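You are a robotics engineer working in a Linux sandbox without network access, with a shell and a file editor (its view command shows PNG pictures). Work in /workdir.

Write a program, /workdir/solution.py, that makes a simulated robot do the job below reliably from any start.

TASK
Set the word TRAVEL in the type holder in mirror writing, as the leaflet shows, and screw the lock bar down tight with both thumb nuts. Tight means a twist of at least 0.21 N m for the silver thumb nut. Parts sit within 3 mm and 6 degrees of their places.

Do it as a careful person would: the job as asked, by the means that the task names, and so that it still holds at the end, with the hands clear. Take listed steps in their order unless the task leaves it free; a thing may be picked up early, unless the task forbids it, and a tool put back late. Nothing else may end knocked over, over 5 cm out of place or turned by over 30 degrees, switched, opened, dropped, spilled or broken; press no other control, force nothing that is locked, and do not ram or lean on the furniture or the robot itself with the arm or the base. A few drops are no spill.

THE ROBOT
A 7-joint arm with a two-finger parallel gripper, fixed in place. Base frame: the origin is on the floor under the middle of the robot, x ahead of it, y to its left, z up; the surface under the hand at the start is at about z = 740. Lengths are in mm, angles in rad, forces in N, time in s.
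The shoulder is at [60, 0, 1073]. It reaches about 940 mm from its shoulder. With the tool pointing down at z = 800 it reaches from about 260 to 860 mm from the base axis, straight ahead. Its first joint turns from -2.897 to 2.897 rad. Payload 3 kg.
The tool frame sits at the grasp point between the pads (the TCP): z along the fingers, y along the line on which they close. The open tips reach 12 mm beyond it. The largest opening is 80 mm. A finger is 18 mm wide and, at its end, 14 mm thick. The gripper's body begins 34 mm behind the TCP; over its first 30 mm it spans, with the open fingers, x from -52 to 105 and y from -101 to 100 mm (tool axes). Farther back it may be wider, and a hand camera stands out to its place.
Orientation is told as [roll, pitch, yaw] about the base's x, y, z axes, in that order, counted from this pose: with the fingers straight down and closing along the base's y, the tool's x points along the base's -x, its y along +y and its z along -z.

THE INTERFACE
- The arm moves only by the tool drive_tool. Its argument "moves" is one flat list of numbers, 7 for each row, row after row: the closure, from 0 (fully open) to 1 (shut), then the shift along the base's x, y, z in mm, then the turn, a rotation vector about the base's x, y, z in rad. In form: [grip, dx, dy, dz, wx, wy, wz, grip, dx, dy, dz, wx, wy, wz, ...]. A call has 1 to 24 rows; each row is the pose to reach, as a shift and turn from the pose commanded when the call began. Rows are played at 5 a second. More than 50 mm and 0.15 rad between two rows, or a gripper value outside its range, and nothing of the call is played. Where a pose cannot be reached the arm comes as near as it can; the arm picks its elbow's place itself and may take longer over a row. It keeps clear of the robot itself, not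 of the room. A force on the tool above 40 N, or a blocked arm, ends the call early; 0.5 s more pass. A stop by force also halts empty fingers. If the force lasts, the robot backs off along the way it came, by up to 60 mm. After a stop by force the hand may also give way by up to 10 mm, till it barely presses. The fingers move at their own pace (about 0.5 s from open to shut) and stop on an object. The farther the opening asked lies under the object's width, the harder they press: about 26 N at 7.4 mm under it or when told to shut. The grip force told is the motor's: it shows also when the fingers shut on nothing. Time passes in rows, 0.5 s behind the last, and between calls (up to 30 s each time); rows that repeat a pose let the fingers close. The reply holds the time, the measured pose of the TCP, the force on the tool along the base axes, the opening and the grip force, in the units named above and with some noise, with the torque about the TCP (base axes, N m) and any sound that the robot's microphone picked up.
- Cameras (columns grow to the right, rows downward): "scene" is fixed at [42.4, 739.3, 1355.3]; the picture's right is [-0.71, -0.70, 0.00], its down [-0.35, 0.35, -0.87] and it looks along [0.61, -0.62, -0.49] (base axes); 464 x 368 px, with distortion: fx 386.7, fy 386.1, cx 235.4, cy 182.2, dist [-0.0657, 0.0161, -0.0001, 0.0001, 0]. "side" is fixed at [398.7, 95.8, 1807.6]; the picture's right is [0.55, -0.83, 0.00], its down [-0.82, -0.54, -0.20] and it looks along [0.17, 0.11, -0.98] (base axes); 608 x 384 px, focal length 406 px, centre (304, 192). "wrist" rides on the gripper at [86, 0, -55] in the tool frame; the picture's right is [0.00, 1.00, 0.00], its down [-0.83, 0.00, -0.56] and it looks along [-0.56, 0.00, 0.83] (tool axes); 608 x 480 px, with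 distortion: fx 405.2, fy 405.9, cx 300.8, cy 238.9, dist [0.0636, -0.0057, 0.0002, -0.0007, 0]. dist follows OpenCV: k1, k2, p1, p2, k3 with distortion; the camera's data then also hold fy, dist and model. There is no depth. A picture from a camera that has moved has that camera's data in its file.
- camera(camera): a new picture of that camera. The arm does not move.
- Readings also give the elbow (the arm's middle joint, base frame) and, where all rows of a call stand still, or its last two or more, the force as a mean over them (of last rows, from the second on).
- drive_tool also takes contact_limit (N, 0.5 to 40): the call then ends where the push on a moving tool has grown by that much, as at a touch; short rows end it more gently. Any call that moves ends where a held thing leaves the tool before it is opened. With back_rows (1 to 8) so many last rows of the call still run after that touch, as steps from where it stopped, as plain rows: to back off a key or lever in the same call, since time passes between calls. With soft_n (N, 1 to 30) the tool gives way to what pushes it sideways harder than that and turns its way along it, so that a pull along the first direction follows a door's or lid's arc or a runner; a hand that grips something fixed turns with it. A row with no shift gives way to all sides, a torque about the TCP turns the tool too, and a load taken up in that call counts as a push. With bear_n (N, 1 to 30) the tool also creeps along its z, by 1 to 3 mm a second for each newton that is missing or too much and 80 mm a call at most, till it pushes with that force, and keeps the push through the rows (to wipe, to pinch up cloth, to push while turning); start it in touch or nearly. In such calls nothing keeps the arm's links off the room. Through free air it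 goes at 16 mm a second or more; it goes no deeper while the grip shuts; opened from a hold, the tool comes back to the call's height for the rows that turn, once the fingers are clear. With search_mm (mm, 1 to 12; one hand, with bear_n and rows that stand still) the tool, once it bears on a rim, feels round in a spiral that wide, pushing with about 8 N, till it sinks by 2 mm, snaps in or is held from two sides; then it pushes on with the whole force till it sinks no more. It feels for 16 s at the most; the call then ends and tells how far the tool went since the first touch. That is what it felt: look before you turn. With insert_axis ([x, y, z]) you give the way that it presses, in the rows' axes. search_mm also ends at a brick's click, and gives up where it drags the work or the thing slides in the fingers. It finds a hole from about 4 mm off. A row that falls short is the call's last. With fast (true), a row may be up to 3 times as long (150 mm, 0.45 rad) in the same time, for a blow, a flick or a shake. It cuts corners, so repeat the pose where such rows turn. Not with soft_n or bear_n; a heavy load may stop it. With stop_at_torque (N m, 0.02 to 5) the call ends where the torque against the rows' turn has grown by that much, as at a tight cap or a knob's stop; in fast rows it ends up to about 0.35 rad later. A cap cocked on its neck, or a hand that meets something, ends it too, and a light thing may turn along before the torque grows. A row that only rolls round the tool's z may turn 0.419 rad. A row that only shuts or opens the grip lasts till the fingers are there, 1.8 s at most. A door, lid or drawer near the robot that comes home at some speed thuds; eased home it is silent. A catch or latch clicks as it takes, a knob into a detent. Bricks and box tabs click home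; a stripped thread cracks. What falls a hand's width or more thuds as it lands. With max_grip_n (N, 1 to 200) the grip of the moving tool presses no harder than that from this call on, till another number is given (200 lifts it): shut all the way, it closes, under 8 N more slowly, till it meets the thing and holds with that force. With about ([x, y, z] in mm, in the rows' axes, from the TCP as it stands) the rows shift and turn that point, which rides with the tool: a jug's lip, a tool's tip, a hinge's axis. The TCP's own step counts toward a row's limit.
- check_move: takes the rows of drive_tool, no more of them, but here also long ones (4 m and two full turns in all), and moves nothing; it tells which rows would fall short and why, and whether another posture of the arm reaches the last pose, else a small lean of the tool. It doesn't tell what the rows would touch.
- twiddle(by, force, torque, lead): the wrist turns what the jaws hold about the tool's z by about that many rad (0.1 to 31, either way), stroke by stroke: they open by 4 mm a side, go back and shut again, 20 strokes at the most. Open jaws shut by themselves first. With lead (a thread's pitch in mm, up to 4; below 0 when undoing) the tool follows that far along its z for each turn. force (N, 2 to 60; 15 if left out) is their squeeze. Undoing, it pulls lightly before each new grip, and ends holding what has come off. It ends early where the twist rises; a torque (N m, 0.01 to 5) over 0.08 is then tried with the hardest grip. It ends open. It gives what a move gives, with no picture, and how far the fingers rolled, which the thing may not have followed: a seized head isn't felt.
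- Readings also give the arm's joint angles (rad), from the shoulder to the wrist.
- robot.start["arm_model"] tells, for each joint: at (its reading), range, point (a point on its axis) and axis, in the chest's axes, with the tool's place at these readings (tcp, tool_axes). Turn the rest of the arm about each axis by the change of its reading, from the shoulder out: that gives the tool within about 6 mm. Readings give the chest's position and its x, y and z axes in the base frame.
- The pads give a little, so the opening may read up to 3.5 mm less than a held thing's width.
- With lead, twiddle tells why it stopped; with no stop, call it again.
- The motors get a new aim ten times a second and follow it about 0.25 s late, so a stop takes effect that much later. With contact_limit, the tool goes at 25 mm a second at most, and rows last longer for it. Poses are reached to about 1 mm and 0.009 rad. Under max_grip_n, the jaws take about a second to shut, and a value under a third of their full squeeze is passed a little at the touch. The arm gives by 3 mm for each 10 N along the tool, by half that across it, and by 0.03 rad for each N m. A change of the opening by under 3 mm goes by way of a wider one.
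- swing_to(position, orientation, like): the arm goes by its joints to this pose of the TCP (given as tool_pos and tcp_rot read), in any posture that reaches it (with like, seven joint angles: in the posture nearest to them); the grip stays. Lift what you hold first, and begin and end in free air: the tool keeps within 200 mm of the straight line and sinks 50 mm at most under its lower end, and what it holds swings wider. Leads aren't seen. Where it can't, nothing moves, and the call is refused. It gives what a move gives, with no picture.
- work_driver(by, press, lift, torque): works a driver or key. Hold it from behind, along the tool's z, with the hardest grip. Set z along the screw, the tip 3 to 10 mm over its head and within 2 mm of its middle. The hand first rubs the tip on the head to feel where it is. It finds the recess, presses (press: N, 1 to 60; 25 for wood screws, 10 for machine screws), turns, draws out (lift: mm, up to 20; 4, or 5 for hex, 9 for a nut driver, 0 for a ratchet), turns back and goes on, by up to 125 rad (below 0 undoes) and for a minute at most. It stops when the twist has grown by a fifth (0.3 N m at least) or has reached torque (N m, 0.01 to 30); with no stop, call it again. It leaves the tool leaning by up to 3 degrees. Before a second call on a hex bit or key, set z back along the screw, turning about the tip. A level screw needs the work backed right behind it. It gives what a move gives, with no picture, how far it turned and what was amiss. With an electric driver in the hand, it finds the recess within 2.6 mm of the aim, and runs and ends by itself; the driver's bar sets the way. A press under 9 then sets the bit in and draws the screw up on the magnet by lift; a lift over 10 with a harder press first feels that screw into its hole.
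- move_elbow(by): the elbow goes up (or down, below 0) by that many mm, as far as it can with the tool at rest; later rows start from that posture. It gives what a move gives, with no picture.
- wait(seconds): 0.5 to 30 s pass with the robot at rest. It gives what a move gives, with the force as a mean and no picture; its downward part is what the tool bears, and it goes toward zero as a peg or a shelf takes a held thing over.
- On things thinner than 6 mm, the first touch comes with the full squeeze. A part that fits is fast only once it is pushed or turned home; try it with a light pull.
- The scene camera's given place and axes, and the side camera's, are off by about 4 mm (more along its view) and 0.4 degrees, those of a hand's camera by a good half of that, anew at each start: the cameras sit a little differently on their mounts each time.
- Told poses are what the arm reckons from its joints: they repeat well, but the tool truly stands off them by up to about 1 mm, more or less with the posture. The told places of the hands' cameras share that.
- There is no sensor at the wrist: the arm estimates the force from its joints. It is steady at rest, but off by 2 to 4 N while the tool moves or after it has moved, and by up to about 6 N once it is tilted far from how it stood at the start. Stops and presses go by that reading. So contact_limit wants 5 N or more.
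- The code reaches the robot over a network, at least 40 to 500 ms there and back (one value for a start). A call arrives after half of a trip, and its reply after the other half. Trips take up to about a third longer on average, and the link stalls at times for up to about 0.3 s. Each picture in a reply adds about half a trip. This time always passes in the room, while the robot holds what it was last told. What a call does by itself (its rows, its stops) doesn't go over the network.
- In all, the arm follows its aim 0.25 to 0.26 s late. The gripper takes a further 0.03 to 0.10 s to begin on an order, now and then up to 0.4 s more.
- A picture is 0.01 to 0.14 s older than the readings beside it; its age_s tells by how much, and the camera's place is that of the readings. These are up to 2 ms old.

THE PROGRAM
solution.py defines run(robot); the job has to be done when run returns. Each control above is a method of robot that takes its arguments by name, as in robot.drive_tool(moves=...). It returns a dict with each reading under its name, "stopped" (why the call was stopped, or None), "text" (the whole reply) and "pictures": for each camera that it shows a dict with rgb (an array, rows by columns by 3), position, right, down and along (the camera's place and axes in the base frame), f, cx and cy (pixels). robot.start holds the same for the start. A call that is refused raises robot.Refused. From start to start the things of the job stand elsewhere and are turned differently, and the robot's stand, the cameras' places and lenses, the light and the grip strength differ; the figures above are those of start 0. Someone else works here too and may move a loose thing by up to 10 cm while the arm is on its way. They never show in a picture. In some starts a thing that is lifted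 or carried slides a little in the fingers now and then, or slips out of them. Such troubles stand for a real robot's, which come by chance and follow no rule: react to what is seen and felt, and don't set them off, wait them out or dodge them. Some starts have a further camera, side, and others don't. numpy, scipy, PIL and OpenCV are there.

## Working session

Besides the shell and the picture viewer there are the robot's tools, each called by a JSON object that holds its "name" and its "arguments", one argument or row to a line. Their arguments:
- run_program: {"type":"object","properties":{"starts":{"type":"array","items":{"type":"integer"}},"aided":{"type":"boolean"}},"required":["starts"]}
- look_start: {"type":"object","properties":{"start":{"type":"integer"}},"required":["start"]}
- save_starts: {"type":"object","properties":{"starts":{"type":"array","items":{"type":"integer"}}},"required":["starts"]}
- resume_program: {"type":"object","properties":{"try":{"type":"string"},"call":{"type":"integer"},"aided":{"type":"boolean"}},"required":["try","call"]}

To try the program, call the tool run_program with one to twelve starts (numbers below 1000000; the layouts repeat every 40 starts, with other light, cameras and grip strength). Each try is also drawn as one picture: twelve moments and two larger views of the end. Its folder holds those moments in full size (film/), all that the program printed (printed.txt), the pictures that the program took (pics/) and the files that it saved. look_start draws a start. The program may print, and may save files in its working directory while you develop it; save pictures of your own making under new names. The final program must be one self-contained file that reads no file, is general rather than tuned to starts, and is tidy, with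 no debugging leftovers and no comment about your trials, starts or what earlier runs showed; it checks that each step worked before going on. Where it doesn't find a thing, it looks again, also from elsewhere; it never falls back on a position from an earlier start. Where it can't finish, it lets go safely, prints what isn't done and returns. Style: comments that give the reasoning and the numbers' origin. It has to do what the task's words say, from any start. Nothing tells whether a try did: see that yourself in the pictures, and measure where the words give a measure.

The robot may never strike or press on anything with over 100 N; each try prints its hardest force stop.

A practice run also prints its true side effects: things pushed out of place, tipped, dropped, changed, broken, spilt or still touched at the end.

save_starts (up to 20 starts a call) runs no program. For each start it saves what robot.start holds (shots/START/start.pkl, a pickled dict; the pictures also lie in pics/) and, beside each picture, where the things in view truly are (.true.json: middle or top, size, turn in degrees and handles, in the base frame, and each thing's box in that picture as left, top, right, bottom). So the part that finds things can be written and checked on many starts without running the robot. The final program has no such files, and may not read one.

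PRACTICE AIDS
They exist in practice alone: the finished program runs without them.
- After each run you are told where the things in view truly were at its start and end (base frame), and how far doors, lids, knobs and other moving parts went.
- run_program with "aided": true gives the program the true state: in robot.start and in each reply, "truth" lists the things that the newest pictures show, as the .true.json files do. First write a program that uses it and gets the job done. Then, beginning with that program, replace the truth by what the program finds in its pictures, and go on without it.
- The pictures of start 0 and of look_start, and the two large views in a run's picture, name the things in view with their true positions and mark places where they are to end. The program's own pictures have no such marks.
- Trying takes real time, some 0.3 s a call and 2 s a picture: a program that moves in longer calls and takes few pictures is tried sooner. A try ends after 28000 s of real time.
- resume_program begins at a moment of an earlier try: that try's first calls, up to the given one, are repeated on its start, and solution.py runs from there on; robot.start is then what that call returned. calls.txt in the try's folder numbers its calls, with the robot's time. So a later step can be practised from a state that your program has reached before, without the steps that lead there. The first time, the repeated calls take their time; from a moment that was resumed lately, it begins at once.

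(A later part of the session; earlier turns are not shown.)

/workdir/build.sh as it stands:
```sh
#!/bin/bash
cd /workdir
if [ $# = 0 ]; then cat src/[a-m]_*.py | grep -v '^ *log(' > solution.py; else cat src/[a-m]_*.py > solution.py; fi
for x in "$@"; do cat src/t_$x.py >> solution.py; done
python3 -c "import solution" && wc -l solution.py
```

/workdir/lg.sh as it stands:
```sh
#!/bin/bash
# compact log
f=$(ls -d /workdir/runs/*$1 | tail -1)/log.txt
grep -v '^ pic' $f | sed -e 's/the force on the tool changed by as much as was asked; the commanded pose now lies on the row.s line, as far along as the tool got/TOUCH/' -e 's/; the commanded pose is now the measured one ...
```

{"name": "run_program", "arguments": {
  "starts": [1000,1001,1002,1003,1004,1005,1006,1007,1008,1009,1010,1011]
}}

```text
start 1000: the program ran to its end; ended at 1553 s after 869 calls; force stops 0; side effects: none; picture: runs/038_start1000/film.png
truly, at the start (base frame, mm): brass letter v type middle [478.0, 125.0, 750.0], turned 176.0 degrees; brass letter e type middle [794.0, 444.0, 769.0], turned -8.0 degrees; brass letter t type middle [710.0, 503.0, 769.0], turned -132.0 degrees; brass letter a type middle [792.0, 250.0, 769.0], turned -177.0 degrees; brass letter l type middle [710.0, -46.0, 769.0], turned -63.0 degrees; brass letter r type middle [754.0, 71.0, 769.0], turned -175.0 degrees; lock bar middle [725.0, 220.0, 765.0], turned -90.0 degrees; silver thumb nut middle [716.0, 372.0, 757.0], turned 150.0 degrees; silver thumb nut middle [786.0, -2.0, 757.0], turned -173.0 degrees; brass letter f type middle [655.0, 30.0, 769.0], turned -90.0 degrees; type holder middle [615.0, 220.0, 776.0], turned -90.0 degrees
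truly, at the end (base frame, mm): brass letter v type middle [615.0, 232.0, 783.0], turned -89.0 degrees; brass letter e type middle [615.0, 256.0, 783.0], turned -90.0 degrees; brass letter t type middle [615.0, 158.0, 783.0], turned -89.0 degrees; brass letter a type middle [615.0, 208.0, 783.0], turned -90.0 degrees; brass letter l type middle [615.0, 281.0, 783.0], turned -90.0 degrees; brass letter r type middle [615.0, 183.0, 783.0], turned -90.0 degrees; lock bar middle [615.0, 220.0, 783.0], turned -90.0 degrees; silver thumb nut middle [615.0, 120.0, 793.0], turned 127.0 degrees; silver thumb nut middle [615.0, 320.0, 793.0], turned 140.0 degrees; type holder middle [615.0, 220.0, 776.0], turned -90.0 degrees; green project board middle [655.0, 220.0, 751.0], turned -90.0 degrees; brass letter f type middle [655.0, 30.0, 769.0], turned -90.0 degrees; brass letter k type middle [585.0, 470.0, 769.0], turned -90.0 degrees; journal title leaflet middle [917.0, 186.0, 873.0], turned -90.0 degrees
A thumb nut is down on the bar and bears a twist of 0.28 N m.
A thumb nut is down on the bar and bears a twist of 0.28 N m.
TRAVEL is set, and both thumb nuts hold the lock bar down tight.

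start 1001: the program ran to its end; ended at 1399 s after 820 calls; force stops 0; side effects: none; picture: runs/038_start1001/film.png
truly, at the start (base frame, mm): brass letter v type middle [585.0, 118.0, 769.0], turned 137.0 degrees; brass letter e type middle [741.0, 491.0, 769.0], turned -82.0 degrees; brass letter t type middle [724.0, 315.0, 769.0], turned 102.0 degrees; brass letter a type middle [566.0, 160.0, 769.0], turned -99.0 degrees; brass letter l type middle [616.0, -146.0, 769.0], turned 175.0 degrees; brass letter r type middle [838.0, 208.0, 769.0], turned -22.0 degrees; lock bar middle [775.0, 170.0, 765.0], turned -90.0 degrees; silver thumb nut middle [605.0, 376.0, 757.0], turned -158.0 degrees; silver thumb nut middle [796.0, -98.0, 757.0], turned 34.0 degrees; brass letter k type middle [635.0, 420.0, 769.0], turned -90.0 degrees; type holder middle [665.0, 170.0, 776.0], turned -90.0 degrees
truly, at the end (base frame, mm): brass letter v type middle [661.0, 181.0, 783.0], turned -91.0 degrees; brass letter e type middle [662.0, 205.0, 783.0], turned -91.0 degrees; brass letter t type middle [660.0, 108.0, 783.0], turned -91.0 degrees; brass letter a type middle [661.0, 156.0, 783.0], turned -91.0 degrees; brass letter l type middle [662.0, 230.0, 783.0], turned -91.0 degrees; brass letter r type middle [661.0, 132.0, 783.0], turned -91.0 degrees; lock bar middle [661.0, 169.0, 783.0], turned -91.0 degrees; silver thumb nut middle [659.0, 69.0, 793.0], turned 113.0 degrees; silver thumb nut middle [664.0, 269.0, 793.0], turned -6.0 degrees; type holder middle [661.0, 169.0, 776.0], turned -91.0 degrees; green project board middle [705.0, 170.0, 751.0], turned -90.0 degrees; brass letter f type middle [705.0, -20.0, 769.0],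 turned -90.0 degrees; brass letter k type middle [635.0, 420.0, 769.0], turned -90.0 degrees; journal title leaflet middle [970.0, 170.0, 873.0], turned -90.0 degrees
A thumb nut is down on the bar and bears a twist of 0.28 N m.
A thumb nut is down on the bar and bears a twist of 0.28 N m.
TRAVEL is set, and both thumb nuts hold the lock bar down tight.

start 1002: the program ran to its end; ended at 2639 s after 1363 calls; force stops 0; side effects: none; picture: runs/038_start1002/film.png
truly, at the start (base frame, mm): brass letter v type middle [696.0, 487.0, 750.0], turned 93.0 degrees; brass letter e type middle [822.0, 35.0, 769.0], turned -9.0 degrees; brass letter t type middle [787.0, 309.0, 769.0], turned -15.0 degrees; brass letter a type middle [542.0, -70.0, 759.0], turned -8.0 degrees; brass letter l type middle [863.0, -57.0, 758.0], turned -91.0 degrees; brass letter r type middle [841.0, -20.0, 769.0], turned -137.0 degrees; lock bar middle [775.0, 120.0, 765.0], turned -90.0 degrees; silver thumb nut middle [583.0, 66.0, 757.0], turned -98.0 degrees; silver thumb nut middle [633.0, -112.0, 757.0], turned 140.0 degrees; brass letter k type middle [635.0, 370.0, 769.0], turned -90.0 degrees; type holder middle [665.0, 120.0, 776.0], turned -90.0 degrees; green project board middle [705.0, 120.0, 751.0], turned -90.0 degrees
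truly, at the end (base frame, mm): brass letter v type middle [664.0, 133.0, 783.0], turned -90.0 degrees; brass letter e type middle [664.0, 157.0, 783.0], turned -90.0 degrees; brass letter t type middle [664.0, 59.0, 783.0], turned -90.0 degrees; brass letter a type middle [664.0, 108.0, 783.0], turned -90.0 degrees; brass letter l type middle [665.0, 181.0, 783.0], turned -90.0 degrees; brass letter r type middle [664.0, 84.0, 783.0], turned -90.0 degrees; lock bar middle [664.0, 121.0, 783.0], turned -90.0 degrees; silver thumb nut middle [664.0, 20.0, 793.0], turned -87.0 degrees; silver thumb nut middle [665.0, 220.0, 793.0], turned 150.0 degrees; type holder middle [664.0, 120.0, 776.0], turned -90.0 degrees; green project board middle [706.0, 120.0, 751.0], turned -90.0 degrees; brass letter f type middle [706.0, -70.0, 769.0], turned -90.0 degrees; brass letter k type middle [636.0, 370.0, 769.0], turned -90.0 degrees; journal title leaflet middle [970.0, 120.0, 873.0], turned -90.0 degrees
Looking again, since the hand did not get there (stopped in row 12: the held thing left the tool; the commanded pose is now the measured one).
Looking again, since the hand did not get there (stopped in row 8: the held thing left the tool; the commanded pose is now the measured one).
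Looking again, since the hand did not get there (stopped in row 9: the held thing left the tool; the commanded pose is now the measured one).
A thumb nut is down on the bar and bears a twist of 0.28 N m.
A thumb nut is down on the bar and bears a twist of 0.28 N m.
TRAVEL is set, and both thumb nuts hold the lock bar down tight.

start 1003: the program ran to its end; ended at 1475 s after 883 calls; force stops 0; side effects: none; picture: runs/038_start1003/film.png
truly, at the start (base frame, mm): brass letter v type middle [623.0, 313.0, 769.0], turned 151.0 degrees; brass letter e type middle [722.0, 324.0, 769.0], turned 58.0 degrees; brass letter t type middle [629.0, 260.0, 769.0], turned 14.0 degrees; brass letter a type middle [516.0, -3.0, 769.0], turned 95.0 degrees; brass letter l type middle [732.0, -163.0, 769.0], turned 121.0 degrees; brass letter r type middle [478.0, -94.0, 750.0], turned -31.0 degrees; lock bar middle [725.0, 70.0, 765.0], turned -90.0 degrees; silver thumb nut middle [505.0, 175.0, 749.0], turned 38.0 degrees; silver thumb nut middle [503.0, -223.0, 749.0], turned -20.0 degrees; brass letter f type middle [655.0, -120.0, 769.0], turned -90.0 degrees
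truly, at the end (base frame, mm): brass letter v type middle [616.0, 82.0, 783.0], turned -90.0 degrees; brass letter e type middle [616.0, 106.0, 783.0], turned -90.0 degrees; brass letter t type middle [617.0, 9.0, 783.0], turned -90.0 degrees; brass letter a type middle [616.0, 58.0, 783.0], turned -90.0 degrees; brass letter l type middle [616.0, 131.0, 783.0], turned -90.0 degrees; brass letter r type middle [617.0, 34.0, 783.0], turned -90.0 degrees; lock bar middle [616.0, 69.0, 783.0], turned -90.0 degrees; silver thumb nut middle [617.0, -30.0, 793.0], turned 121.0 degrees; silver thumb nut middle [616.0, 170.0, 793.0], turned 41.0 degrees; type holder middle [616.0, 70.0, 776.0], turned -90.0 degrees; green project board middle [657.0, 70.0, 751.0], turned -90.0 degrees; brass letter f type middle [657.0, -120.0, 769.0], turned -90.0 degrees; brass letter k type middle [588.0, 320.0, 769.0], turned -90.0 degrees; journal title leaflet middle [924.0, 69.0, 873.0], turned -93.0 degrees
A thumb nut is down on the bar and bears a twist of 0.28 N m.
A thumb nut is down on the bar and bears a twist of 0.28 N m.
TRAVEL is set, and both thumb nuts hold the lock bar down tight.

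start 1004: the program ran to its end; ended at 1996 s after 892 calls; force stops 0; side effects: none; picture: runs/038_start1004/film.png
truly, at the start (base frame, mm): brass letter v type middle [531.0, 206.0, 750.0], turned -20.0 degrees; brass letter e type middle [812.0, 288.0, 769.0], turned 138.0 degrees; brass letter t type middle [733.0, 105.0, 769.0], turned -177.0 degrees; brass letter a type middle [576.0, 99.0, 769.0], turned 113.0 degrees; brass letter l type middle [652.0, -361.0, 750.0], turned 89.0 degrees; brass letter r type middle [605.0, -309.0, 769.0], turned 61.0 degrees; lock bar middle [775.0, 20.0, 765.0], turned -90.0 degrees; silver thumb nut middle [558.0, 11.0, 752.0], turned 144.0 degrees; silver thumb nut middle [652.0, -283.0, 757.0], turned 9.0 degrees; brass letter f type middle [705.0, -170.0, 769.0], turned -90.0 degrees; type holder middle [665.0, 20.0, 776.0], turned -90.0 degrees
truly, at the end (base frame, mm): brass letter v type middle [665.0, 32.0, 783.0], turned -90.0 degrees; brass letter e type middle [665.0, 57.0, 783.0], turned -90.0 degrees; brass letter t type middle [665.0, -41.0, 783.0], turned -90.0 degrees; brass letter a type middle [665.0, 8.0, 783.0], turned -90.0 degrees; brass letter l type middle [652.0, -361.0, 750.0], turned 89.0 degrees; brass letter r type middle [665.0, -16.0, 783.0], turned -90.0 degrees; lock bar middle [775.0, 20.0, 765.0], turned -90.0 degrees; silver thumb nut middle [558.0, 11.0, 752.0], turned 145.0 degrees; silver thumb nut middle [652.0, -283.0, 757.0], turned 9.0 degrees; brass letter f type middle [705.0, -170.0, 769.0], turned -90.0 degrees; pink t-shirt middle [488.0, -674.0, 763.0], its own corners (two of the hem, then the upper outer ends) [[544.0, -723.0, 775.0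], [392.0, -725.0, 742.0], [474.0, -579.0, 741.0], [563.0, -706.0, 767.0]], the middle of its top edge [555.0, -720.0, 742.0], 25% lying open; type holder middle [665.0, 20.0, 776.0], turned -90.0 degrees; green project board middle [705.0, 20.0, 751.0], turned -90.0 degrees
Stopped, since the part was never where it had been seen. Not done: type L, the lock bar, 2 of the thumb nuts.

start 1005: the program ran to its end; ended at 2345 s after 1215 calls; force stops 0; side effects: none; picture: runs/038_start1005/film.png
truly, at the start (base frame, mm): brass letter v type middle [814.0, 350.0, 758.0], turned 90.0 degrees; brass letter e type middle [605.0, 455.0, 769.0], turned 176.0 degrees; brass letter t type middle [709.0, 481.0, 769.0], turned 96.0 degrees; brass letter a type middle [497.0, -44.0, 759.0], turned -33.0 degrees; brass letter l type middle [529.0, -121.0, 769.0], turned -127.0 degrees; brass letter r type middle [475.0, 110.0, 750.0], turned -10.0 degrees; lock bar middle [725.0, 170.0, 765.0], turned -90.0 degrees; silver thumb nut middle [503.0, 279.0, 749.0], turned -116.0 degrees; silver thumb nut middle [790.0, 174.0, 757.0], turned -20.0 degrees; brass letter k type middle [585.0, 420.0, 769.0], turned -90.0 degrees; type holder middle [615.0, 170.0, 776.0], turned -90.0 degrees
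truly, at the end (base frame, mm): brass letter v type middle [616.0, 183.0, 783.0], turned -90.0 degrees; brass letter e type middle [617.0, 207.0, 783.0], turned -90.0 degrees; brass letter t type middle [616.0, 110.0, 783.0], turned -90.0 degrees; brass letter a type middle [616.0, 158.0, 783.0], turned -90.0 degrees; brass letter l type middle [617.0, 231.0, 783.0], turned -90.0 degrees; brass letter r type middle [616.0, 134.0, 783.0], turned -91.0 degrees; lock bar middle [616.0, 170.0, 783.0], turned -90.0 degrees; silver thumb nut middle [617.0, 271.0, 793.0], turned 0.0 degrees; silver thumb nut middle [616.0, 71.0, 793.0], turned -28.0 degrees; type holder middle [617.0, 171.0, 776.0], turned -90.0 degrees; green project board middle [658.0, 171.0, 751.0], turned -90.0 degrees; brass letter f type middle [658.0, -19.0, 769.0], turned -90.0 degrees; brass letter k type middle [588.0, 421.0, 769.0], turned -90.0 degrees; journal title leaflet middle [920.0, 170.0, 873.0], turned -90.0 degrees
Looking again, since the hand did not get there (stopped in row 2: the held thing left the tool; the commanded pose is now the measured one).
Looking again, since the hand did not get there (stopped in row 16: the held thing left the tool; the commanded pose is now the measured one).
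Looking again, since the hand did not get there (stopped in row 15: the held thing left the tool; the commanded pose is now the measured one).
Looking again, since the hand did not get there (stopped in row 13: the held thing left the tool; the commanded pose is now the measured one).
Looking again, since the grip on type L failed.
A thumb nut is down on the bar and bears a twist of 0.28 N m.
A thumb nut is down on the bar and bears a twist of 0.28 N m.
TRAVEL is set, and both thumb nuts hold the lock bar down tight.

start 1006: the program ran to its end; ended at 1315 s after 867 calls; force stops 0; side effects: none; picture: runs/038_start1006/film.png
truly, at the start (base frame, mm): brass letter v type middle [496.0, -47.0, 759.0], turned -84.0 degrees; brass letter e type middle [551.0, 62.0, 769.0], turned 156.0 degrees; brass letter t type middle [493.0, 186.0, 759.0], turned 120.0 degrees; brass letter a type middle [547.0, -286.0, 769.0], turned -84.0 degrees; brass letter l type middle [497.0, -190.0, 759.0], turned 45.0 degrees; brass letter r type middle [787.0, 41.0, 769.0], turned 121.0 degrees; lock bar middle [725.0, 20.0, 765.0], turned -90.0 degrees; silver thumb nut middle [537.0, 302.0, 757.0], turned -48.0 degrees; silver thumb nut middle [758.0, -133.0, 757.0], turned 122.0 degrees; brass letter k type middle [585.0, 270.0, 769.0], turned -90.0 degrees; type holder middle [615.0, 20.0, 776.0], turned -90.0 degrees; green project board middle [655.0, 20.0, 751.0], turned -90.0 degrees
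truly, at the end (base frame, mm): brass letter v type middle [615.0, 32.0, 783.0], turned -90.0 degrees; brass letter e type middle [615.0, 57.0, 783.0], turned -90.0 degrees; brass letter t type middle [615.0, -41.0, 783.0], turned -90.0 degrees; brass letter a type middle [615.0, 8.0, 783.0], turned -91.0 degrees; brass letter l type middle [616.0, 82.0, 783.0], turned -90.0 degrees; brass letter r type middle [615.0, -16.0, 783.0], turned -90.0 degrees; lock bar middle [615.0, 20.0, 783.0], turned -90.0 degrees; silver thumb nut middle [616.0, 120.0, 793.0], turned -133.0 degrees; silver thumb nut middle [615.0, -80.0, 793.0], turned 98.0 degrees; type holder middle [615.0, 20.0, 776.0], turned -90.0 degrees; green project board middle [655.0, 20.0, 751.0], turned -90.0 degrees; brass letter f type middle [655.0, -170.0, 769.0], turned -90.0 degrees; brass letter k type middle [585.0, 270.0, 769.0], turned -90.0 degrees; journal title leaflet middle [927.0, 18.0, 873.0], turned -91.0 degrees
Looking again, since the hand did not get there (stopped in row 8: the held thing left the tool; the commanded pose is now the measured one).
A thumb nut is down on the bar and bears a twist of 0.28 N m.
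A thumb nut is down on the bar and bears a twist of 0.28 N m.
TRAVEL is set, and both thumb nuts hold the lock bar down tight.

start 1007: the program ran to its end; ended at 1318 s after 844 calls; force stops 0; side effects: none; picture: runs/038_start1007/film.png
truly, at the start (base frame, mm): brass letter v type middle [544.0, 254.0, 769.0], turned -136.0 degrees; brass letter e type middle [784.0, 4.0, 769.0], turned -163.0 degrees; brass letter t type middle [534.0, 151.0, 769.0], turned -162.0 degrees; brass letter a type middle [672.0, -120.0, 769.0], turned 92.0 degrees; brass letter l type middle [846.0, -123.0, 750.0], turned -176.0 degrees; brass letter r type middle [527.0, 44.0, 769.0], turned -146.0 degrees; lock bar middle [725.0, 120.0, 765.0], turned -90.0 degrees; silver thumb nut middle [782.0, 145.0, 757.0], turned 102.0 degrees; silver thumb nut middle [605.0, -156.0, 757.0], turned 104.0 degrees; brass letter f type middle [655.0, -70.0, 769.0], turned -90.0 degrees; type holder middle [615.0, 120.0, 776.0], turned -90.0 degrees
truly, at the end (base frame, mm): brass letter v type middle [616.0, 132.0, 783.0], turned -90.0 degrees; brass letter e type middle [616.0, 157.0, 783.0], turned -90.0 degrees; brass letter t type middle [616.0, 59.0, 783.0], turned -90.0 degrees; brass letter a type middle [616.0, 108.0, 783.0], turned -90.0 degrees; brass letter l type middle [617.0, 181.0, 783.0], turned -90.0 degrees; brass letter r type middle [616.0, 84.0, 783.0], turned -91.0 degrees; lock bar middle [616.0, 120.0, 783.0], turned -90.0 degrees; silver thumb nut middle [617.0, 220.0, 793.0], turned 105.0 degrees; silver thumb nut middle [615.0, 20.0, 793.0], turned 48.0 degrees; type holder middle [616.0, 120.0, 776.0], turned -90.0 degrees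; green project board middle [656.0, 120.0, 751.0], turned -90.0 degrees; brass letter f type middle [656.0, -70.0, 769.0], turned -90.0 degrees; brass letter k type middle [586.0, 370.0, 769.0], turned -90.0 degrees; journal title leaflet middle [924.0, 120.0, 873.0], turned -91.0 degrees
A thumb nut is down on the bar and bears a twist of 0.28 N m.
A thumb nut is down on the bar and bears a twist of 0.25 N m.
TRAVEL is set, and both thumb nuts hold the lock bar down tight.

start 1008: the program ran to its end; ended at 3636 s after 1966 calls; force stops 0; side effects: none; picture: runs/038_start1008/film.png
truly, at the start (base frame, mm): brass letter v type middle [569.0, 204.0, 769.0], turned -71.0 degrees; brass letter e type middle [729.0, 125.0, 769.0], turned -135.0 degrees; brass letter t type middle [782.0, 278.0, 769.0], turned 71.0 degrees; brass letter a type middle [656.0, -278.0, 769.0], turned -11.0 degrees; brass letter l type middle [599.0, -238.0, 769.0], turned 142.0 degrees; brass letter r type middle [612.0, -188.0, 769.0], turned -74.0 degrees; lock bar middle [775.0, 20.0, 765.0], turned -90.0 degrees; silver thumb nut middle [721.0, 298.0, 757.0], turned 18.0 degrees; silver thumb nut middle [657.0, -328.0, 751.0], turned -59.0 degrees; type holder middle [665.0, 20.0, 776.0], turned -90.0 degrees; brass letter k type middle [635.0, 270.0, 769.0], turned -90.0 degrees; green project board middle [705.0, 20.0, 751.0], turned -90.0 degrees; brass letter f type middle [705.0, -170.0, 769.0], turned -90.0 degrees
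truly, at the end (base frame, mm): brass letter v type middle [666.0, 33.0, 783.0], turned -90.0 degrees; brass letter e type middle [666.0, 57.0, 783.0], turned -90.0 degrees; brass letter t type middle [666.0, -41.0, 783.0], turned -90.0 degrees; brass letter a type middle [666.0, 8.0, 783.0], turned -90.0 degrees; brass letter l type middle [666.0, 81.0, 783.0], turned -90.0 degrees; brass letter r type middle [666.0, -16.0, 783.0], turned -90.0 degrees; lock bar middle [666.0, 21.0, 783.0], turned -90.0 degrees; silver thumb nut middle [666.0, -80.0, 793.0], turned -60.0 degrees; silver thumb nut middle [666.0, 120.0, 793.0], turned -156.0 degrees; type holder middle [666.0, 20.0, 776.0], turned -90.0 degrees; green project board middle [706.0, 20.0, 751.0], turned -90.0 degrees; brass letter f type middle [706.0, -170.0, 769.0], turned -90.0 degrees; brass letter k type middle [637.0, 270.0, 769.0], turned -90.0 degrees; journal title leaflet middle [971.0, 15.0, 873.0], turned -87.0 degrees
A thumb nut is down on the bar and bears a twist of 0.28 N m.
Looking again, since the hand did not get there (stopped in row 11: the held thing left the tool; the commanded pose is now the measured one).
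Looking again, since the hand did not get there (stopped in row 23: the held thing left the tool; the commanded pose is now the measured one).
Looking again, since the hand did not get there (stopped in row 18: the held thing left the tool; the commanded pose is now the measured one).
Looking again, since the nut slipped out of the fingers.
Looking again, since the hand did not get there (stopped in row 10: the held thing left the tool; the commanded pose is now the measured one).
Looking again, since the part was never where it had been seen.
Looking again, since the hand did not get there (stopped in row 23: the held thing left the tool; the commanded pose is now the measured one).
Looking again, since the hand did not get there (stopped in row 7: the held thing left the tool; the commanded pose is now the measured one).
A thumb nut is down on the bar and bears a twist of 0.28 N m.
TRAVEL is set, and both thumb nuts hold the lock bar down tight.

start 1009: the program ran to its end; ended at 1336 s after 845 calls; force stops 0; side effects: none; picture: runs/038_start1009/film.png
truly, at the start (base frame, mm): brass letter v type middle [568.0, 176.0, 769.0], turned 117.0 degrees; brass letter e type middle [601.0, 66.0, 769.0], turned 161.0 degrees; brass letter t type middle [767.0, 277.0, 769.0], turned 81.0 degrees; brass letter a type middle [730.0, 165.0, 769.0], turned 18.0 degrees; brass letter l type middle [712.0, -163.0, 769.0], turned 37.0 degrees; brass letter r type middle [524.0, 89.0, 750.0], turned -4.0 degrees; lock bar middle [775.0, 120.0, 765.0], turned -90.0 degrees; silver thumb nut middle [664.0, 447.0, 757.0], turned 1.0 degrees; silver thumb nut middle [578.0, -126.0, 757.0], turned 16.0 degrees; brass letter k type middle [635.0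, 370.0, 769.0], turned -90.0 degrees; type holder middle [665.0, 120.0, 776.0], turned -90.0 degrees
truly, at the end (base frame, mm): brass letter v type middle [665.0, 132.0, 783.0], turned -90.0 degrees; brass letter e type middle [665.0, 157.0, 783.0], turned -90.0 degrees; brass letter t type middle [665.0, 60.0, 783.0], turned -90.0 degrees; brass letter a type middle [665.0, 108.0, 783.0], turned -90.0 degrees; brass letter l type middle [665.0, 182.0, 783.0], turned -90.0 degrees; brass letter r type middle [665.0, 84.0, 783.0], turned -90.0 degrees; lock bar middle [665.0, 120.0, 783.0], turned -90.0 degrees; silver thumb nut middle [665.0, 20.0, 793.0], turned -54.0 degrees; silver thumb nut middle [665.0, 220.0, 793.0], turned -42.0 degrees; type holder middle [665.0, 120.0, 776.0], turned -90.0 degrees; green project board middle [706.0, 120.0, 751.0], turned -90.0 degrees; brass letter f type middle [706.0, -70.0, 769.0], turned -90.0 degrees; brass letter k type middle [636.0, 370.0, 769.0], turned -90.0 degrees; journal title leaflet middle [968.0, 145.0, 873.0], turned -91.0 degrees
A thumb nut is down on the bar and bears a twist of 0.28 N m.
A thumb nut is down on the bar and bears a twist of 0.28 N m.
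TRAVEL is set, and both thumb nuts hold the lock bar down tight.

start 1010: the program ran to its end; ended at 1360 s after 813 calls; force stops 0; side effects: none; picture: runs/038_start1010/film.png
truly, at the start (base frame, mm): brass letter v type middle [537.0, 64.0, 759.0], turned 27.0 degrees; brass letter e type middle [598.0, 130.0, 769.0], turned -162.0 degrees; brass letter t type middle [527.0, 307.0, 750.0], turned -90.0 degrees; brass letter a type middle [761.0, -87.0, 769.0], turned -47.0 degrees; brass letter l type middle [537.0, 4.0, 759.0], turned -5.0 degrees; brass letter r type middle [815.0, 20.0, 769.0], turned -176.0 degrees; lock bar middle [775.0, 70.0, 765.0], turned -90.0 degrees; silver thumb nut middle [681.0, 283.0, 757.0], turned 160.0 degrees; silver thumb nut middle [731.0, -263.0, 757.0], turned -97.0 degrees; brass letter f type middle [705.0, -120.0, 769.0], turned -90.0 degrees; type holder middle [665.0, 70.0, 776.0], turned -90.0 degrees
truly, at the end (base frame, mm): brass letter v type middle [664.0, 82.0, 783.0], turned -90.0 degrees; brass letter e type middle [664.0, 107.0, 783.0], turned -90.0 degrees; brass letter t type middle [664.0, 9.0, 783.0], turned -90.0 degrees; brass letter a type middle [664.0, 58.0, 783.0], turned -90.0 degrees; brass letter l type middle [664.0, 131.0, 783.0], turned -90.0 degrees; brass letter r type middle [664.0, 33.0, 783.0], turned -90.0 degrees; lock bar middle [664.0, 69.0, 783.0], turned -90.0 degrees; silver thumb nut middle [664.0, -30.0, 793.0], turned 127.0 degrees; silver thumb nut middle [665.0, 170.0, 793.0], turned -127.0 degrees; type holder middle [664.0, 70.0, 776.0], turned -90.0 degrees; green project board middle [705.0, 70.0, 751.0], turned -90.0 degrees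; brass letter f type middle [705.0, -120.0, 769.0], turned -90.0 degrees; brass letter k type middle [635.0, 320.0, 769.0], turned -90.0 degrees; journal title leaflet middle [973.0, 75.0, 873.0], turned -89.0 degrees
A thumb nut is down on the bar and bears a twist of 0.28 N m.
A thumb nut is down on the bar and bears a twist of 0.25 N m.
TRAVEL is set, and both thumb nuts hold the lock bar down tight.

start 1011: the program ran to its end; ended at 1422 s after 880 calls; force stops 0; side effects: none; picture: runs/038_start1011/film.png
truly, at the start (base frame, mm): brass letter v type middle [519.0, 287.0, 769.0], turned -29.0 degrees; brass letter e type middle [670.0, 378.0, 769.0], turned 22.0 degrees; brass letter t type middle [814.0, 134.0, 758.0], turned -78.0 degrees; brass letter a type middle [698.0, -182.0, 769.0], turned -130.0 degrees; brass letter l type middle [759.0, -150.0, 769.0], turned -160.0 degrees; brass letter r type middle [504.0, -213.0, 759.0], turned -7.0 degrees; lock bar middle [725.0, 70.0, 765.0], turned -90.0 degrees; silver thumb nut middle [641.0, 233.0, 757.0], turned -79.0 degrees; silver thumb nut middle [496.0, -135.0, 747.0], turned -162.0 degrees; type holder middle [615.0, 70.0, 776.0], turned -90.0 degrees; brass letter k type middle [585.0, 320.0, 769.0], turned -90.0 degrees; green project board middle [655.0, 70.0, 751.0], turned -90.0 degrees
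truly, at the end (base frame, mm): brass letter v type middle [613.0, 82.0, 783.0], turned -92.0 degrees; brass letter e type middle [614.0, 106.0, 783.0], turned -92.0 degrees; brass letter t type middle [610.0, 8.0, 783.0], turned -92.0 degrees; brass letter a type middle [612.0, 57.0, 783.0], turned -92.0 degrees; brass letter l type middle [615.0, 131.0, 783.0], turned -92.0 degrees; brass letter r type middle [611.0, 33.0, 783.0], turned -92.0 degrees; lock bar middle [612.0, 70.0, 783.0], turned -92.0 degrees; silver thumb nut middle [608.0, -30.0, 793.0], turned -129.0 degrees; silver thumb nut middle [616.0, 170.0, 793.0], turned -176.0 degrees; type holder middle [612.0, 70.0, 776.0], turned -92.0 degrees; green project board middle [656.0, 70.0, 751.0], turned -90.0 degrees; brass letter f type middle [656.0, -120.0, 769.0], turned -90.0 degrees; brass letter k type middle [586.0, 320.0, 769.0], turned -90.0 degrees; journal title leaflet middle [924.0, 75.0, 873.0], turned -90.0 degrees
A thumb nut is down on the bar and bears a twist of 0.28 N m.
A thumb nut is down on the bar and bears a twist of 0.28 N m.
TRAVEL is set, and both thumb nuts hold the lock bar down tight.
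```

```bash
cd /workdir; ./build.sh dev; ls runs/038_start1008/pics | wc -l; ls runs/038_start1008/pics | tail -4; cat runs/038_start1008/pics/$(ls runs/038_start1008/pics | grep json | tail -1); cat pv.py
```

```text
2176 solution.py
526
994_wrist.json
994_wrist.png
997_wrist.json
997_wrist.png
{"position": [434.4, -255.0, 883.0], "right": [0.262, 0.9651, -0.001], "down": [0.7987, -0.2163, 0.5617], "along": [0.5418, -0.1479, -0.8274], "f": 405.2, "cx": 300.8, "cy": 238.9, "fy": 405.9, "dist": [0.0636, -0.0057, 0.0002, -0.0007, 0], "model": "radial", "age_s": 0.027}from lib import *
R=recs(sys.argv[1]); ids=[int(a) for a in sys.argv[2:]]
mont([cv2.imdecode(R[i]['pic']['rgb'],1)[::-1,::-1,::-1] for i in ids],'v/a.png',min(3,len(ids)) if len(ids)!=4 else 2,0.8)
```

{"name": "run_program", "arguments": {
  "starts": [1004,1008],
  "aided": true
}}

```text
start 1004: the program ran to its end; ended at 2263 s after 1151 calls; force stops 0; side effects: none; picture: runs/039_start1004/film.png
truly, at the start (base frame, mm): brass letter v type middle [531.0, 206.0, 750.0], turned -20.0 degrees; brass letter e type middle [812.0, 288.0, 769.0], turned 138.0 degrees; brass letter t type middle [733.0, 105.0, 769.0], turned -177.0 degrees; brass letter a type middle [576.0, 99.0, 769.0], turned 113.0 degrees; brass letter l type middle [652.0, -361.0, 750.0], turned 89.0 degrees; brass letter r type middle [605.0, -309.0, 769.0], turned 61.0 degrees; lock bar middle [775.0, 20.0, 765.0], turned -90.0 degrees; silver thumb nut middle [558.0, 11.0, 752.0], turned 144.0 degrees; silver thumb nut middle [652.0, -283.0, 757.0], turned 9.0 degrees; brass letter f type middle [705.0, -170.0, 769.0], turned -90.0 degrees; type holder middle [665.0, 20.0, 776.0], turned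 -90.0 degrees
truly, at the end (base frame, mm): brass letter v type middle [666.0, 32.0, 783.0], turned -90.0 degrees; brass letter e type middle [666.0, 57.0, 783.0], turned -90.0 degrees; brass letter t type middle [666.0, -41.0, 783.0], turned -90.0 degrees; brass letter a type middle [666.0, 9.0, 783.0], turned -90.0 degrees; brass letter l type middle [666.0, 81.0, 783.0], turned -90.0 degrees; brass letter r type middle [666.0, -16.0, 783.0], turned -90.0 degrees; lock bar middle [666.0, 20.0, 783.0], turned -90.0 degrees; silver thumb nut middle [666.0, 120.0, 793.0], turned 172.0 degrees; silver thumb nut middle [666.0, -80.0, 793.0], turned 2.0 degrees; type holder middle [666.0, 20.0, 776.0], turned -90.0 degrees; green project board middle [707.0, 21.0, 751.0], turned -90.0 degrees; brass letter f type middle [707.0, -169.0, 769.0], turned -90.0 degrees; brass letter k type middle [637.0, 271.0, 769.0], turned -90.0 degrees; journal title leaflet middle [975.0, 43.0, 873.0], turned -88.0 degrees
A thumb nut is down on the bar and bears a twist of 0.28 N m.
A thumb nut is down on the bar and bears a twist of 0.28 N m.
TRAVEL is set, and both thumb nuts hold the lock bar down tight.

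start 1008: the program ran to its end; ended at 1304 s after 812 calls; force stops 0; side effects: none; picture: runs/039_start1008/film.png
truly, at the start (base frame, mm): brass letter v type middle [569.0, 204.0, 769.0], turned -71.0 degrees; brass letter e type middle [729.0, 125.0, 769.0], turned -135.0 degrees; brass letter t type middle [782.0, 278.0, 769.0], turned 71.0 degrees; brass letter a type middle [656.0, -278.0, 769.0], turned -11.0 degrees; brass letter l type middle [599.0, -238.0, 769.0], turned 142.0 degrees; brass letter r type middle [612.0, -188.0, 769.0], turned -74.0 degrees; lock bar middle [775.0, 20.0, 765.0], turned -90.0 degrees; silver thumb nut middle [721.0, 298.0, 757.0], turned 18.0 degrees; silver thumb nut middle [657.0, -328.0, 751.0], turned -59.0 degrees; type holder middle [665.0, 20.0, 776.0], turned -90.0 degrees; brass letter k type middle [635.0, 270.0, 769.0], turned -90.0 degrees; green project board middle [705.0, 20.0, 751.0], turned -90.0 degrees; brass letter f type middle [705.0, -170.0, 769.0], turned -90.0 degrees
truly, at the end (base frame, mm): brass letter v type middle [666.0, 32.0, 783.0], turned -90.0 degrees; brass letter e type middle [666.0, 57.0, 783.0], turned -90.0 degrees; brass letter t type middle [667.0, -41.0, 783.0], turned -90.0 degrees; brass letter a type middle [667.0, 8.0, 783.0], turned -90.0 degrees; brass letter l type middle [666.0, 81.0, 783.0], turned -90.0 degrees; brass letter r type middle [667.0, -17.0, 783.0], turned -90.0 degrees; lock bar middle [666.0, 20.0, 783.0], turned -90.0 degrees; silver thumb nut middle [666.0, -80.0, 793.0], turned -54.0 degrees; silver thumb nut middle [666.0, 120.0, 793.0], turned -8.0 degrees; type holder middle [666.0, 20.0, 776.0], turned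 -90.0 degrees; green project board middle [706.0, 20.0, 751.0], turned -90.0 degrees; brass letter f type middle [706.0, -170.0, 769.0], turned -90.0 degrees; brass letter k type middle [636.0, 270.0, 769.0], turned -90.0 degrees; journal title leaflet middle [971.0, 15.0, 873.0], turned -87.0 degrees
Looking again, since the hand did not get there (stopped in row 13: the held thing left the tool; the commanded pose is now the measured one).
A thumb nut is down on the bar and bears a twist of 0.28 N m.
A thumb nut is down on the bar and bears a twist of 0.28 N m.
TRAVEL is set, and both thumb nuts hold the lock bar down tight.
```

```bash
cd /workdir && ./lg.sh 039_start1004 190 | sed -n '/==== bring L/,/==== bring bar/p' | grep -v "inspect" | head -70
```

```text
==== bring L
 update [80, 81] 0.3s ['nut@[ 652.2 -283.5 756.1] t0 y-36 s0.0', 'E@[ 652. -361.3 748.2] t99 y89 s1.4'] [] doubts []
 update [82, 83] 3.4s ['nut@[ 652.1 -283.4 756. ] t0 y-36 s0.0'] ['-E@[ 652. -361.3 748.2] t99 y89 s1.4'] doubts [('T', 652, -366, 754), ('T', 650, -341, 754), ('N', 582, -78, 764)]
 update [84, 85] 0.7s ['nut@[ 651.6 -284.3 757.1] t0 y-36 s0.0', '+None@[ 651.7 -361.7 748.4] t97 y81 s0.0'] [] doubts [('N', 582, -78, 764)]
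 update [86, 87] 3.4s ['nut@[ 652. -283.4 756. ] t0 y-36 s0.0'] ['-None@[ 651.7 -361.7 748.4] t97 y81 s0.0'] doubts [('T', 652, -366, 754), ('T', 650, -341, 754), ('N', 582, -81, 764)]
 update [88, 89] 0.6s ['nut@[ 651.5 -284.2 757.1] t0 y-36 s0.0', '+None@[ 651.6 -361.7 748.6] t97 y81 s0.0'] [] doubts [('N', 582, -81, 764)]
 update [90, 91] 0.3s ['nut@[ 652. -284. 756.3] t0 y-36 s0.0', 'E@[ 651.7 -361.8 748.5] t99 y90 s1.4'] [] doubts []
plan 12.5s E@[ 651.7 -361.8 748.5] t99 y90 s1.4 k 1150 REST [ 526. -186. 742.] t11 at [-11. 0. 27.] lean 31->56 cost 4.1 [685.405 1.265 -2.243]
 update [92] 0.8s ['+None@[ 651.6 -353.8 758.5] t30 y-91 s0.0'] ['-E@[ 651.7 -361.8 748.5] t99 y90 s1.4'] doubts [('N', 584, -112, 764)]
 update [93, 94] 0.9s ['nut@[ 651.7 -283.9 756.7] t0 y-36 s0.0', '+None@[ 651.4 -361.5 748.8] t97 y-99 s0.0'] ['-None@[ 651.6 -353.8 758.5] t30 y-91 s0.0'] doubts [('N', 584, -112, 764)]
 update [95, 96] 0.8s ['nut@[ 651.9 -283.8 756.3] t0 y-36 s0.0', 'None@[ 651.6 -361.5 748.5] t98 y-90 s0.0'] [] doubts [('N', 582, -78, 764)]
plan 12.6s None@[ 651.6 -361.5 748.5] t98 y-90 s0.0 k 356 REST [ 535. -267. 761.] t110 at [7. 0. 9.] lean 1->12 cost 0.3 [612.339 0.694 -2.101]
 update [97] 0.2s ['nut@[ 651.9 -285.2 757.1] t0 y-33 s0.0', 'L@[ 651.6 -361.4 748.3] t98 y90 s1.1'] [] doubts [('N', 582, -78, 764)]
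 update [98, 99] 0.3s ['nut@[ 652. -283.7 756.1] t0 y-36 s0.0', 'E@[ 651.8 -361.4 748.2] t99 y89 s1.4'] [] doubts []
plan 12.7s E@[ 651.8 -361.4 748.2] t99 y89 s1.4 k 75 REST [ 535. -267. 761.] t110 at [-7. 0. 9.] lean 1->12 cost 0.3 [612.056 0.691 1.037]
 update [100] 0.5s ['+None@[ 652. -355.8 759. ] t21 y-95 s0.0'] ['-E@[ 651.8 -361.4 748.2] t99 y89 s1.4'] doubts []
 update [101, 102] 0.9s ['nut@[ 652. -283.7 756.4] t0 y-36 s0.0', '+None@[ 651.7 -361.6 748.4] t97 y84 s0.0'] ['-None@[ 652. -355.8 759. ] t21 y-95 s0.0'] doubts []
 update [103, 104] 0.3s ['nut@[ 651.8 -283.9 756.3] t0 y-37 s0.0', 'E@[ 651.7 -361.4 748.2] t98 y87 s1.4'] [] doubts []
plan 12.4s E@[ 651.7 -361.4 748.2] t98 y87 s1.4 k 70 REST [ 535. -266. 751.] t93 at [-10. 0. 33.] lean 1->5 cost 0.4 [623.604 0.717 1.005]
 update [105] 1.0s [] ['-E@[ 651.7 -361.4 748.2] t98 y87 s1.4'] doubts [('T', 652, -355, 754)]
 update [106, 107] 0.7s ['nut@[ 651.9 -283.9 756.3] t0 y-37 s0.0', '+None@[ 651.6 -361.7 748.1] t97 y86 s0.0'] [] doubts []
 update [108, 109] 0.3s ['nut@[ 652. -283.8 756. ] t0 y-36 s0.0', 'None@[ 651.7 -361.6 748.2] t98 y88 s0.0'] [] doubts []
plan 11.3s None@[ 651.7 -361.6 748.2] t98 y88 s0.0 k 1203 REST [ 535. -266. 751.] t93 at [-10. 0. 33.] lean 1->5 cost 0.4 [624.218 0.721 -2.132]
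 update [110] 0.2s ['nut@[ 651.7 -285.1 756.9] t0 y-35 s0.0', 'None@[ 651.4 -361.2 748.2] t98 y88 s0.0'] [] doubts []
hold [-0.159 -0.111 -2.309 -0. -0.107 0. ] 1.0 opening 15.5
 update [111] 0.0s [] [] doubts []
 #483 drive_tool {'contact_limit': 5} | stopped in row 6: TOUCH | time: 1145.6 ; tool_pos: [518.8, -294.7, 761.4] ; ft_force: [0.5, 0.2, -2.4] ; torque: [0.0, 0.04, 0.06] ; gripper_width: 15
 update [112, 113] 0.5s ['None@[ 525.2 -284.6 748.4] t98 y60 s0.0'] [] doubts [('N', 713, 7, 764)]
 update [114, 115] 0.2s ['None@[ 525.1 -284.7 748.5] t98 y62 s0.0'] [] doubts [('N', 713, 7, 764)]
plan 11.3s None@[ 525.1 -284.7 748.5] t98 y62 s0.0 k 166 REST [ 526. -186. 742.] t11 at [-10. 0. 33.] lean 46->42 cost 3.8 [511.596 0.688 1.146]
 update [116] 0.1s ['None@[ 525.2 -284.5 748.3] t98 y62 s0.0'] [] doubts [('N', 713, 7, 764)]
hold [ 0.877 0.311 0.699 0.001 -0.001 -0.003] 0.7 opening 15.6
 update [117] 0.0s [] [] doubts [('N', 713, 7, 764)]
 update [118, 119] 0.2s ['L@[ 527.7 -186.2 759.1] t0 y89 s2.1'] [] doubts [('N', 713, 7, 764)]
plan 0.0s L@[ 527.7 -186.2 759.1] t0 y89 s2.1 k 1071 final at [ 0. 0. 32.5] lean 8->8 cost 0.1 [435.1 0.4 1.137]
 update [120] 0.1s ['L@[ 527.8 -185.9 758.8] t0 y89 s2.6'] [] doubts [('N', 713, 7, 764)]
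hold [-0.071 -0.353 1.219 0. -0. 0. ] 0.84 opening 15.7
holder [ 0.124 -0.228 -0.092 0. 0. 0. ] 0.91
 off [ 0.039 -0.094 0.273 0.001 -0. -0.001]
 down [-0.249 -0.193 0.942 0.001 -0. -0.001]
holder [ 0.036 0.003 0.164 0. -0. -0. ] 0.9
 in_place type L [-0.076 0.333 0.739 0.003 -0.001 -0.016] 0.72 ('L', np.float64(2.505792266335378))
holder [-0.007 0.104 0.022 0. 0. 0. ] 0.9
 in_place type T [0. 0. 0. 0. 0. 0.] 0.0 (None, 0.0)
 in_place type R [0. 0. 0. 0. 0. 0.] 0.0 (None, 0.0)
 in_place type A [-0.347 -0.313 2.156 -0.002 0.003 0.005] 0.81 ('A', np.float64(4.279873677267705))
 in_place type V [ 0.922 -0.191 2.845 -0.002 -0.003 -0.001] 0.65 ('V', np.float64(3.724434081984592))
 in_place type E [-0.329 0.045 -0.019 -0.001 -0.001 0.014] 0.7 ('E', np.float64(3.0262667153650957))
 in_place type L [-0.068 0.324 0.77 0.003 -0.001 -0.014] 0.71 ('L', np.float64(2.505388153440379))
holder [-0.18 -0.242 -0.046 0. -0. 0.001] 0.91
 in_place type T [ 0.143 0.081 -0.472 0.001 0. -0.006] 0.74 ('T', np.float64(1.8070396200257415))
 in_place type R [-0.134 0.013 -0.491 0.002 -0.002 0.004] 0.85 ('R', np.float64(1.8474437189351598))
 in_place type A [-0.061 -0.284 -0.34 0.002 -0.003 -0.001] 0.66 ('A', np.float64(1.85162759665545))
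 in_place type V [ 0.166 -0.242 -0.253 0.001 -0.001 0.036] 0.49 ('V', np.float64(1.813983558467492))
==== bring bar
```

```bash
cd /workdir && python pv.py 039_start1004 81 82 83 92 100 105; cat dv.py
```

```text
# dv.py run:pic:name ... draws the stored pose of a part and the refit
from lib import *
ims=[]
for a in sys.argv[1:]:
    run,i,name=a.split(':'); r=recs(run)[int(i)]; v=vw(r); b=bn(r)
    p=min([p for p in b.parts if str(p.name)==name],key=lambda p:norm(v.project(p.middle)-v.centre)); bl=b.blockers(p.middle,p)
    T,s=b.settle(p,p.T,[v],LEVEL)
    c=brass_cover(T[None],[v],[b.brass_map(v,p)],bl) if p.shape is TYPE else (np.ones(1),1)
    print(a,drift(p.shape,p.T,T),round(s,2),'cover',c[0]/c[1],'plaus',b.plausible(p,T),'eye z',v.eye[2].round(),'hole',p.shape is NUT and b.shows_hole(T,[v]),'red',p.shape is BAR and b.shows_red(T,[v],p))
    ims.append(draw(v,p.shape,T,bl,1)[::-1,::-1])
ims+=[ims[0]*0]*(len(ims)%2)
cv2.imwrite('v/a.png',np.vstack([np.hstack(ims[k:k+2]) for k in range(0,len(ims),2)]))
```

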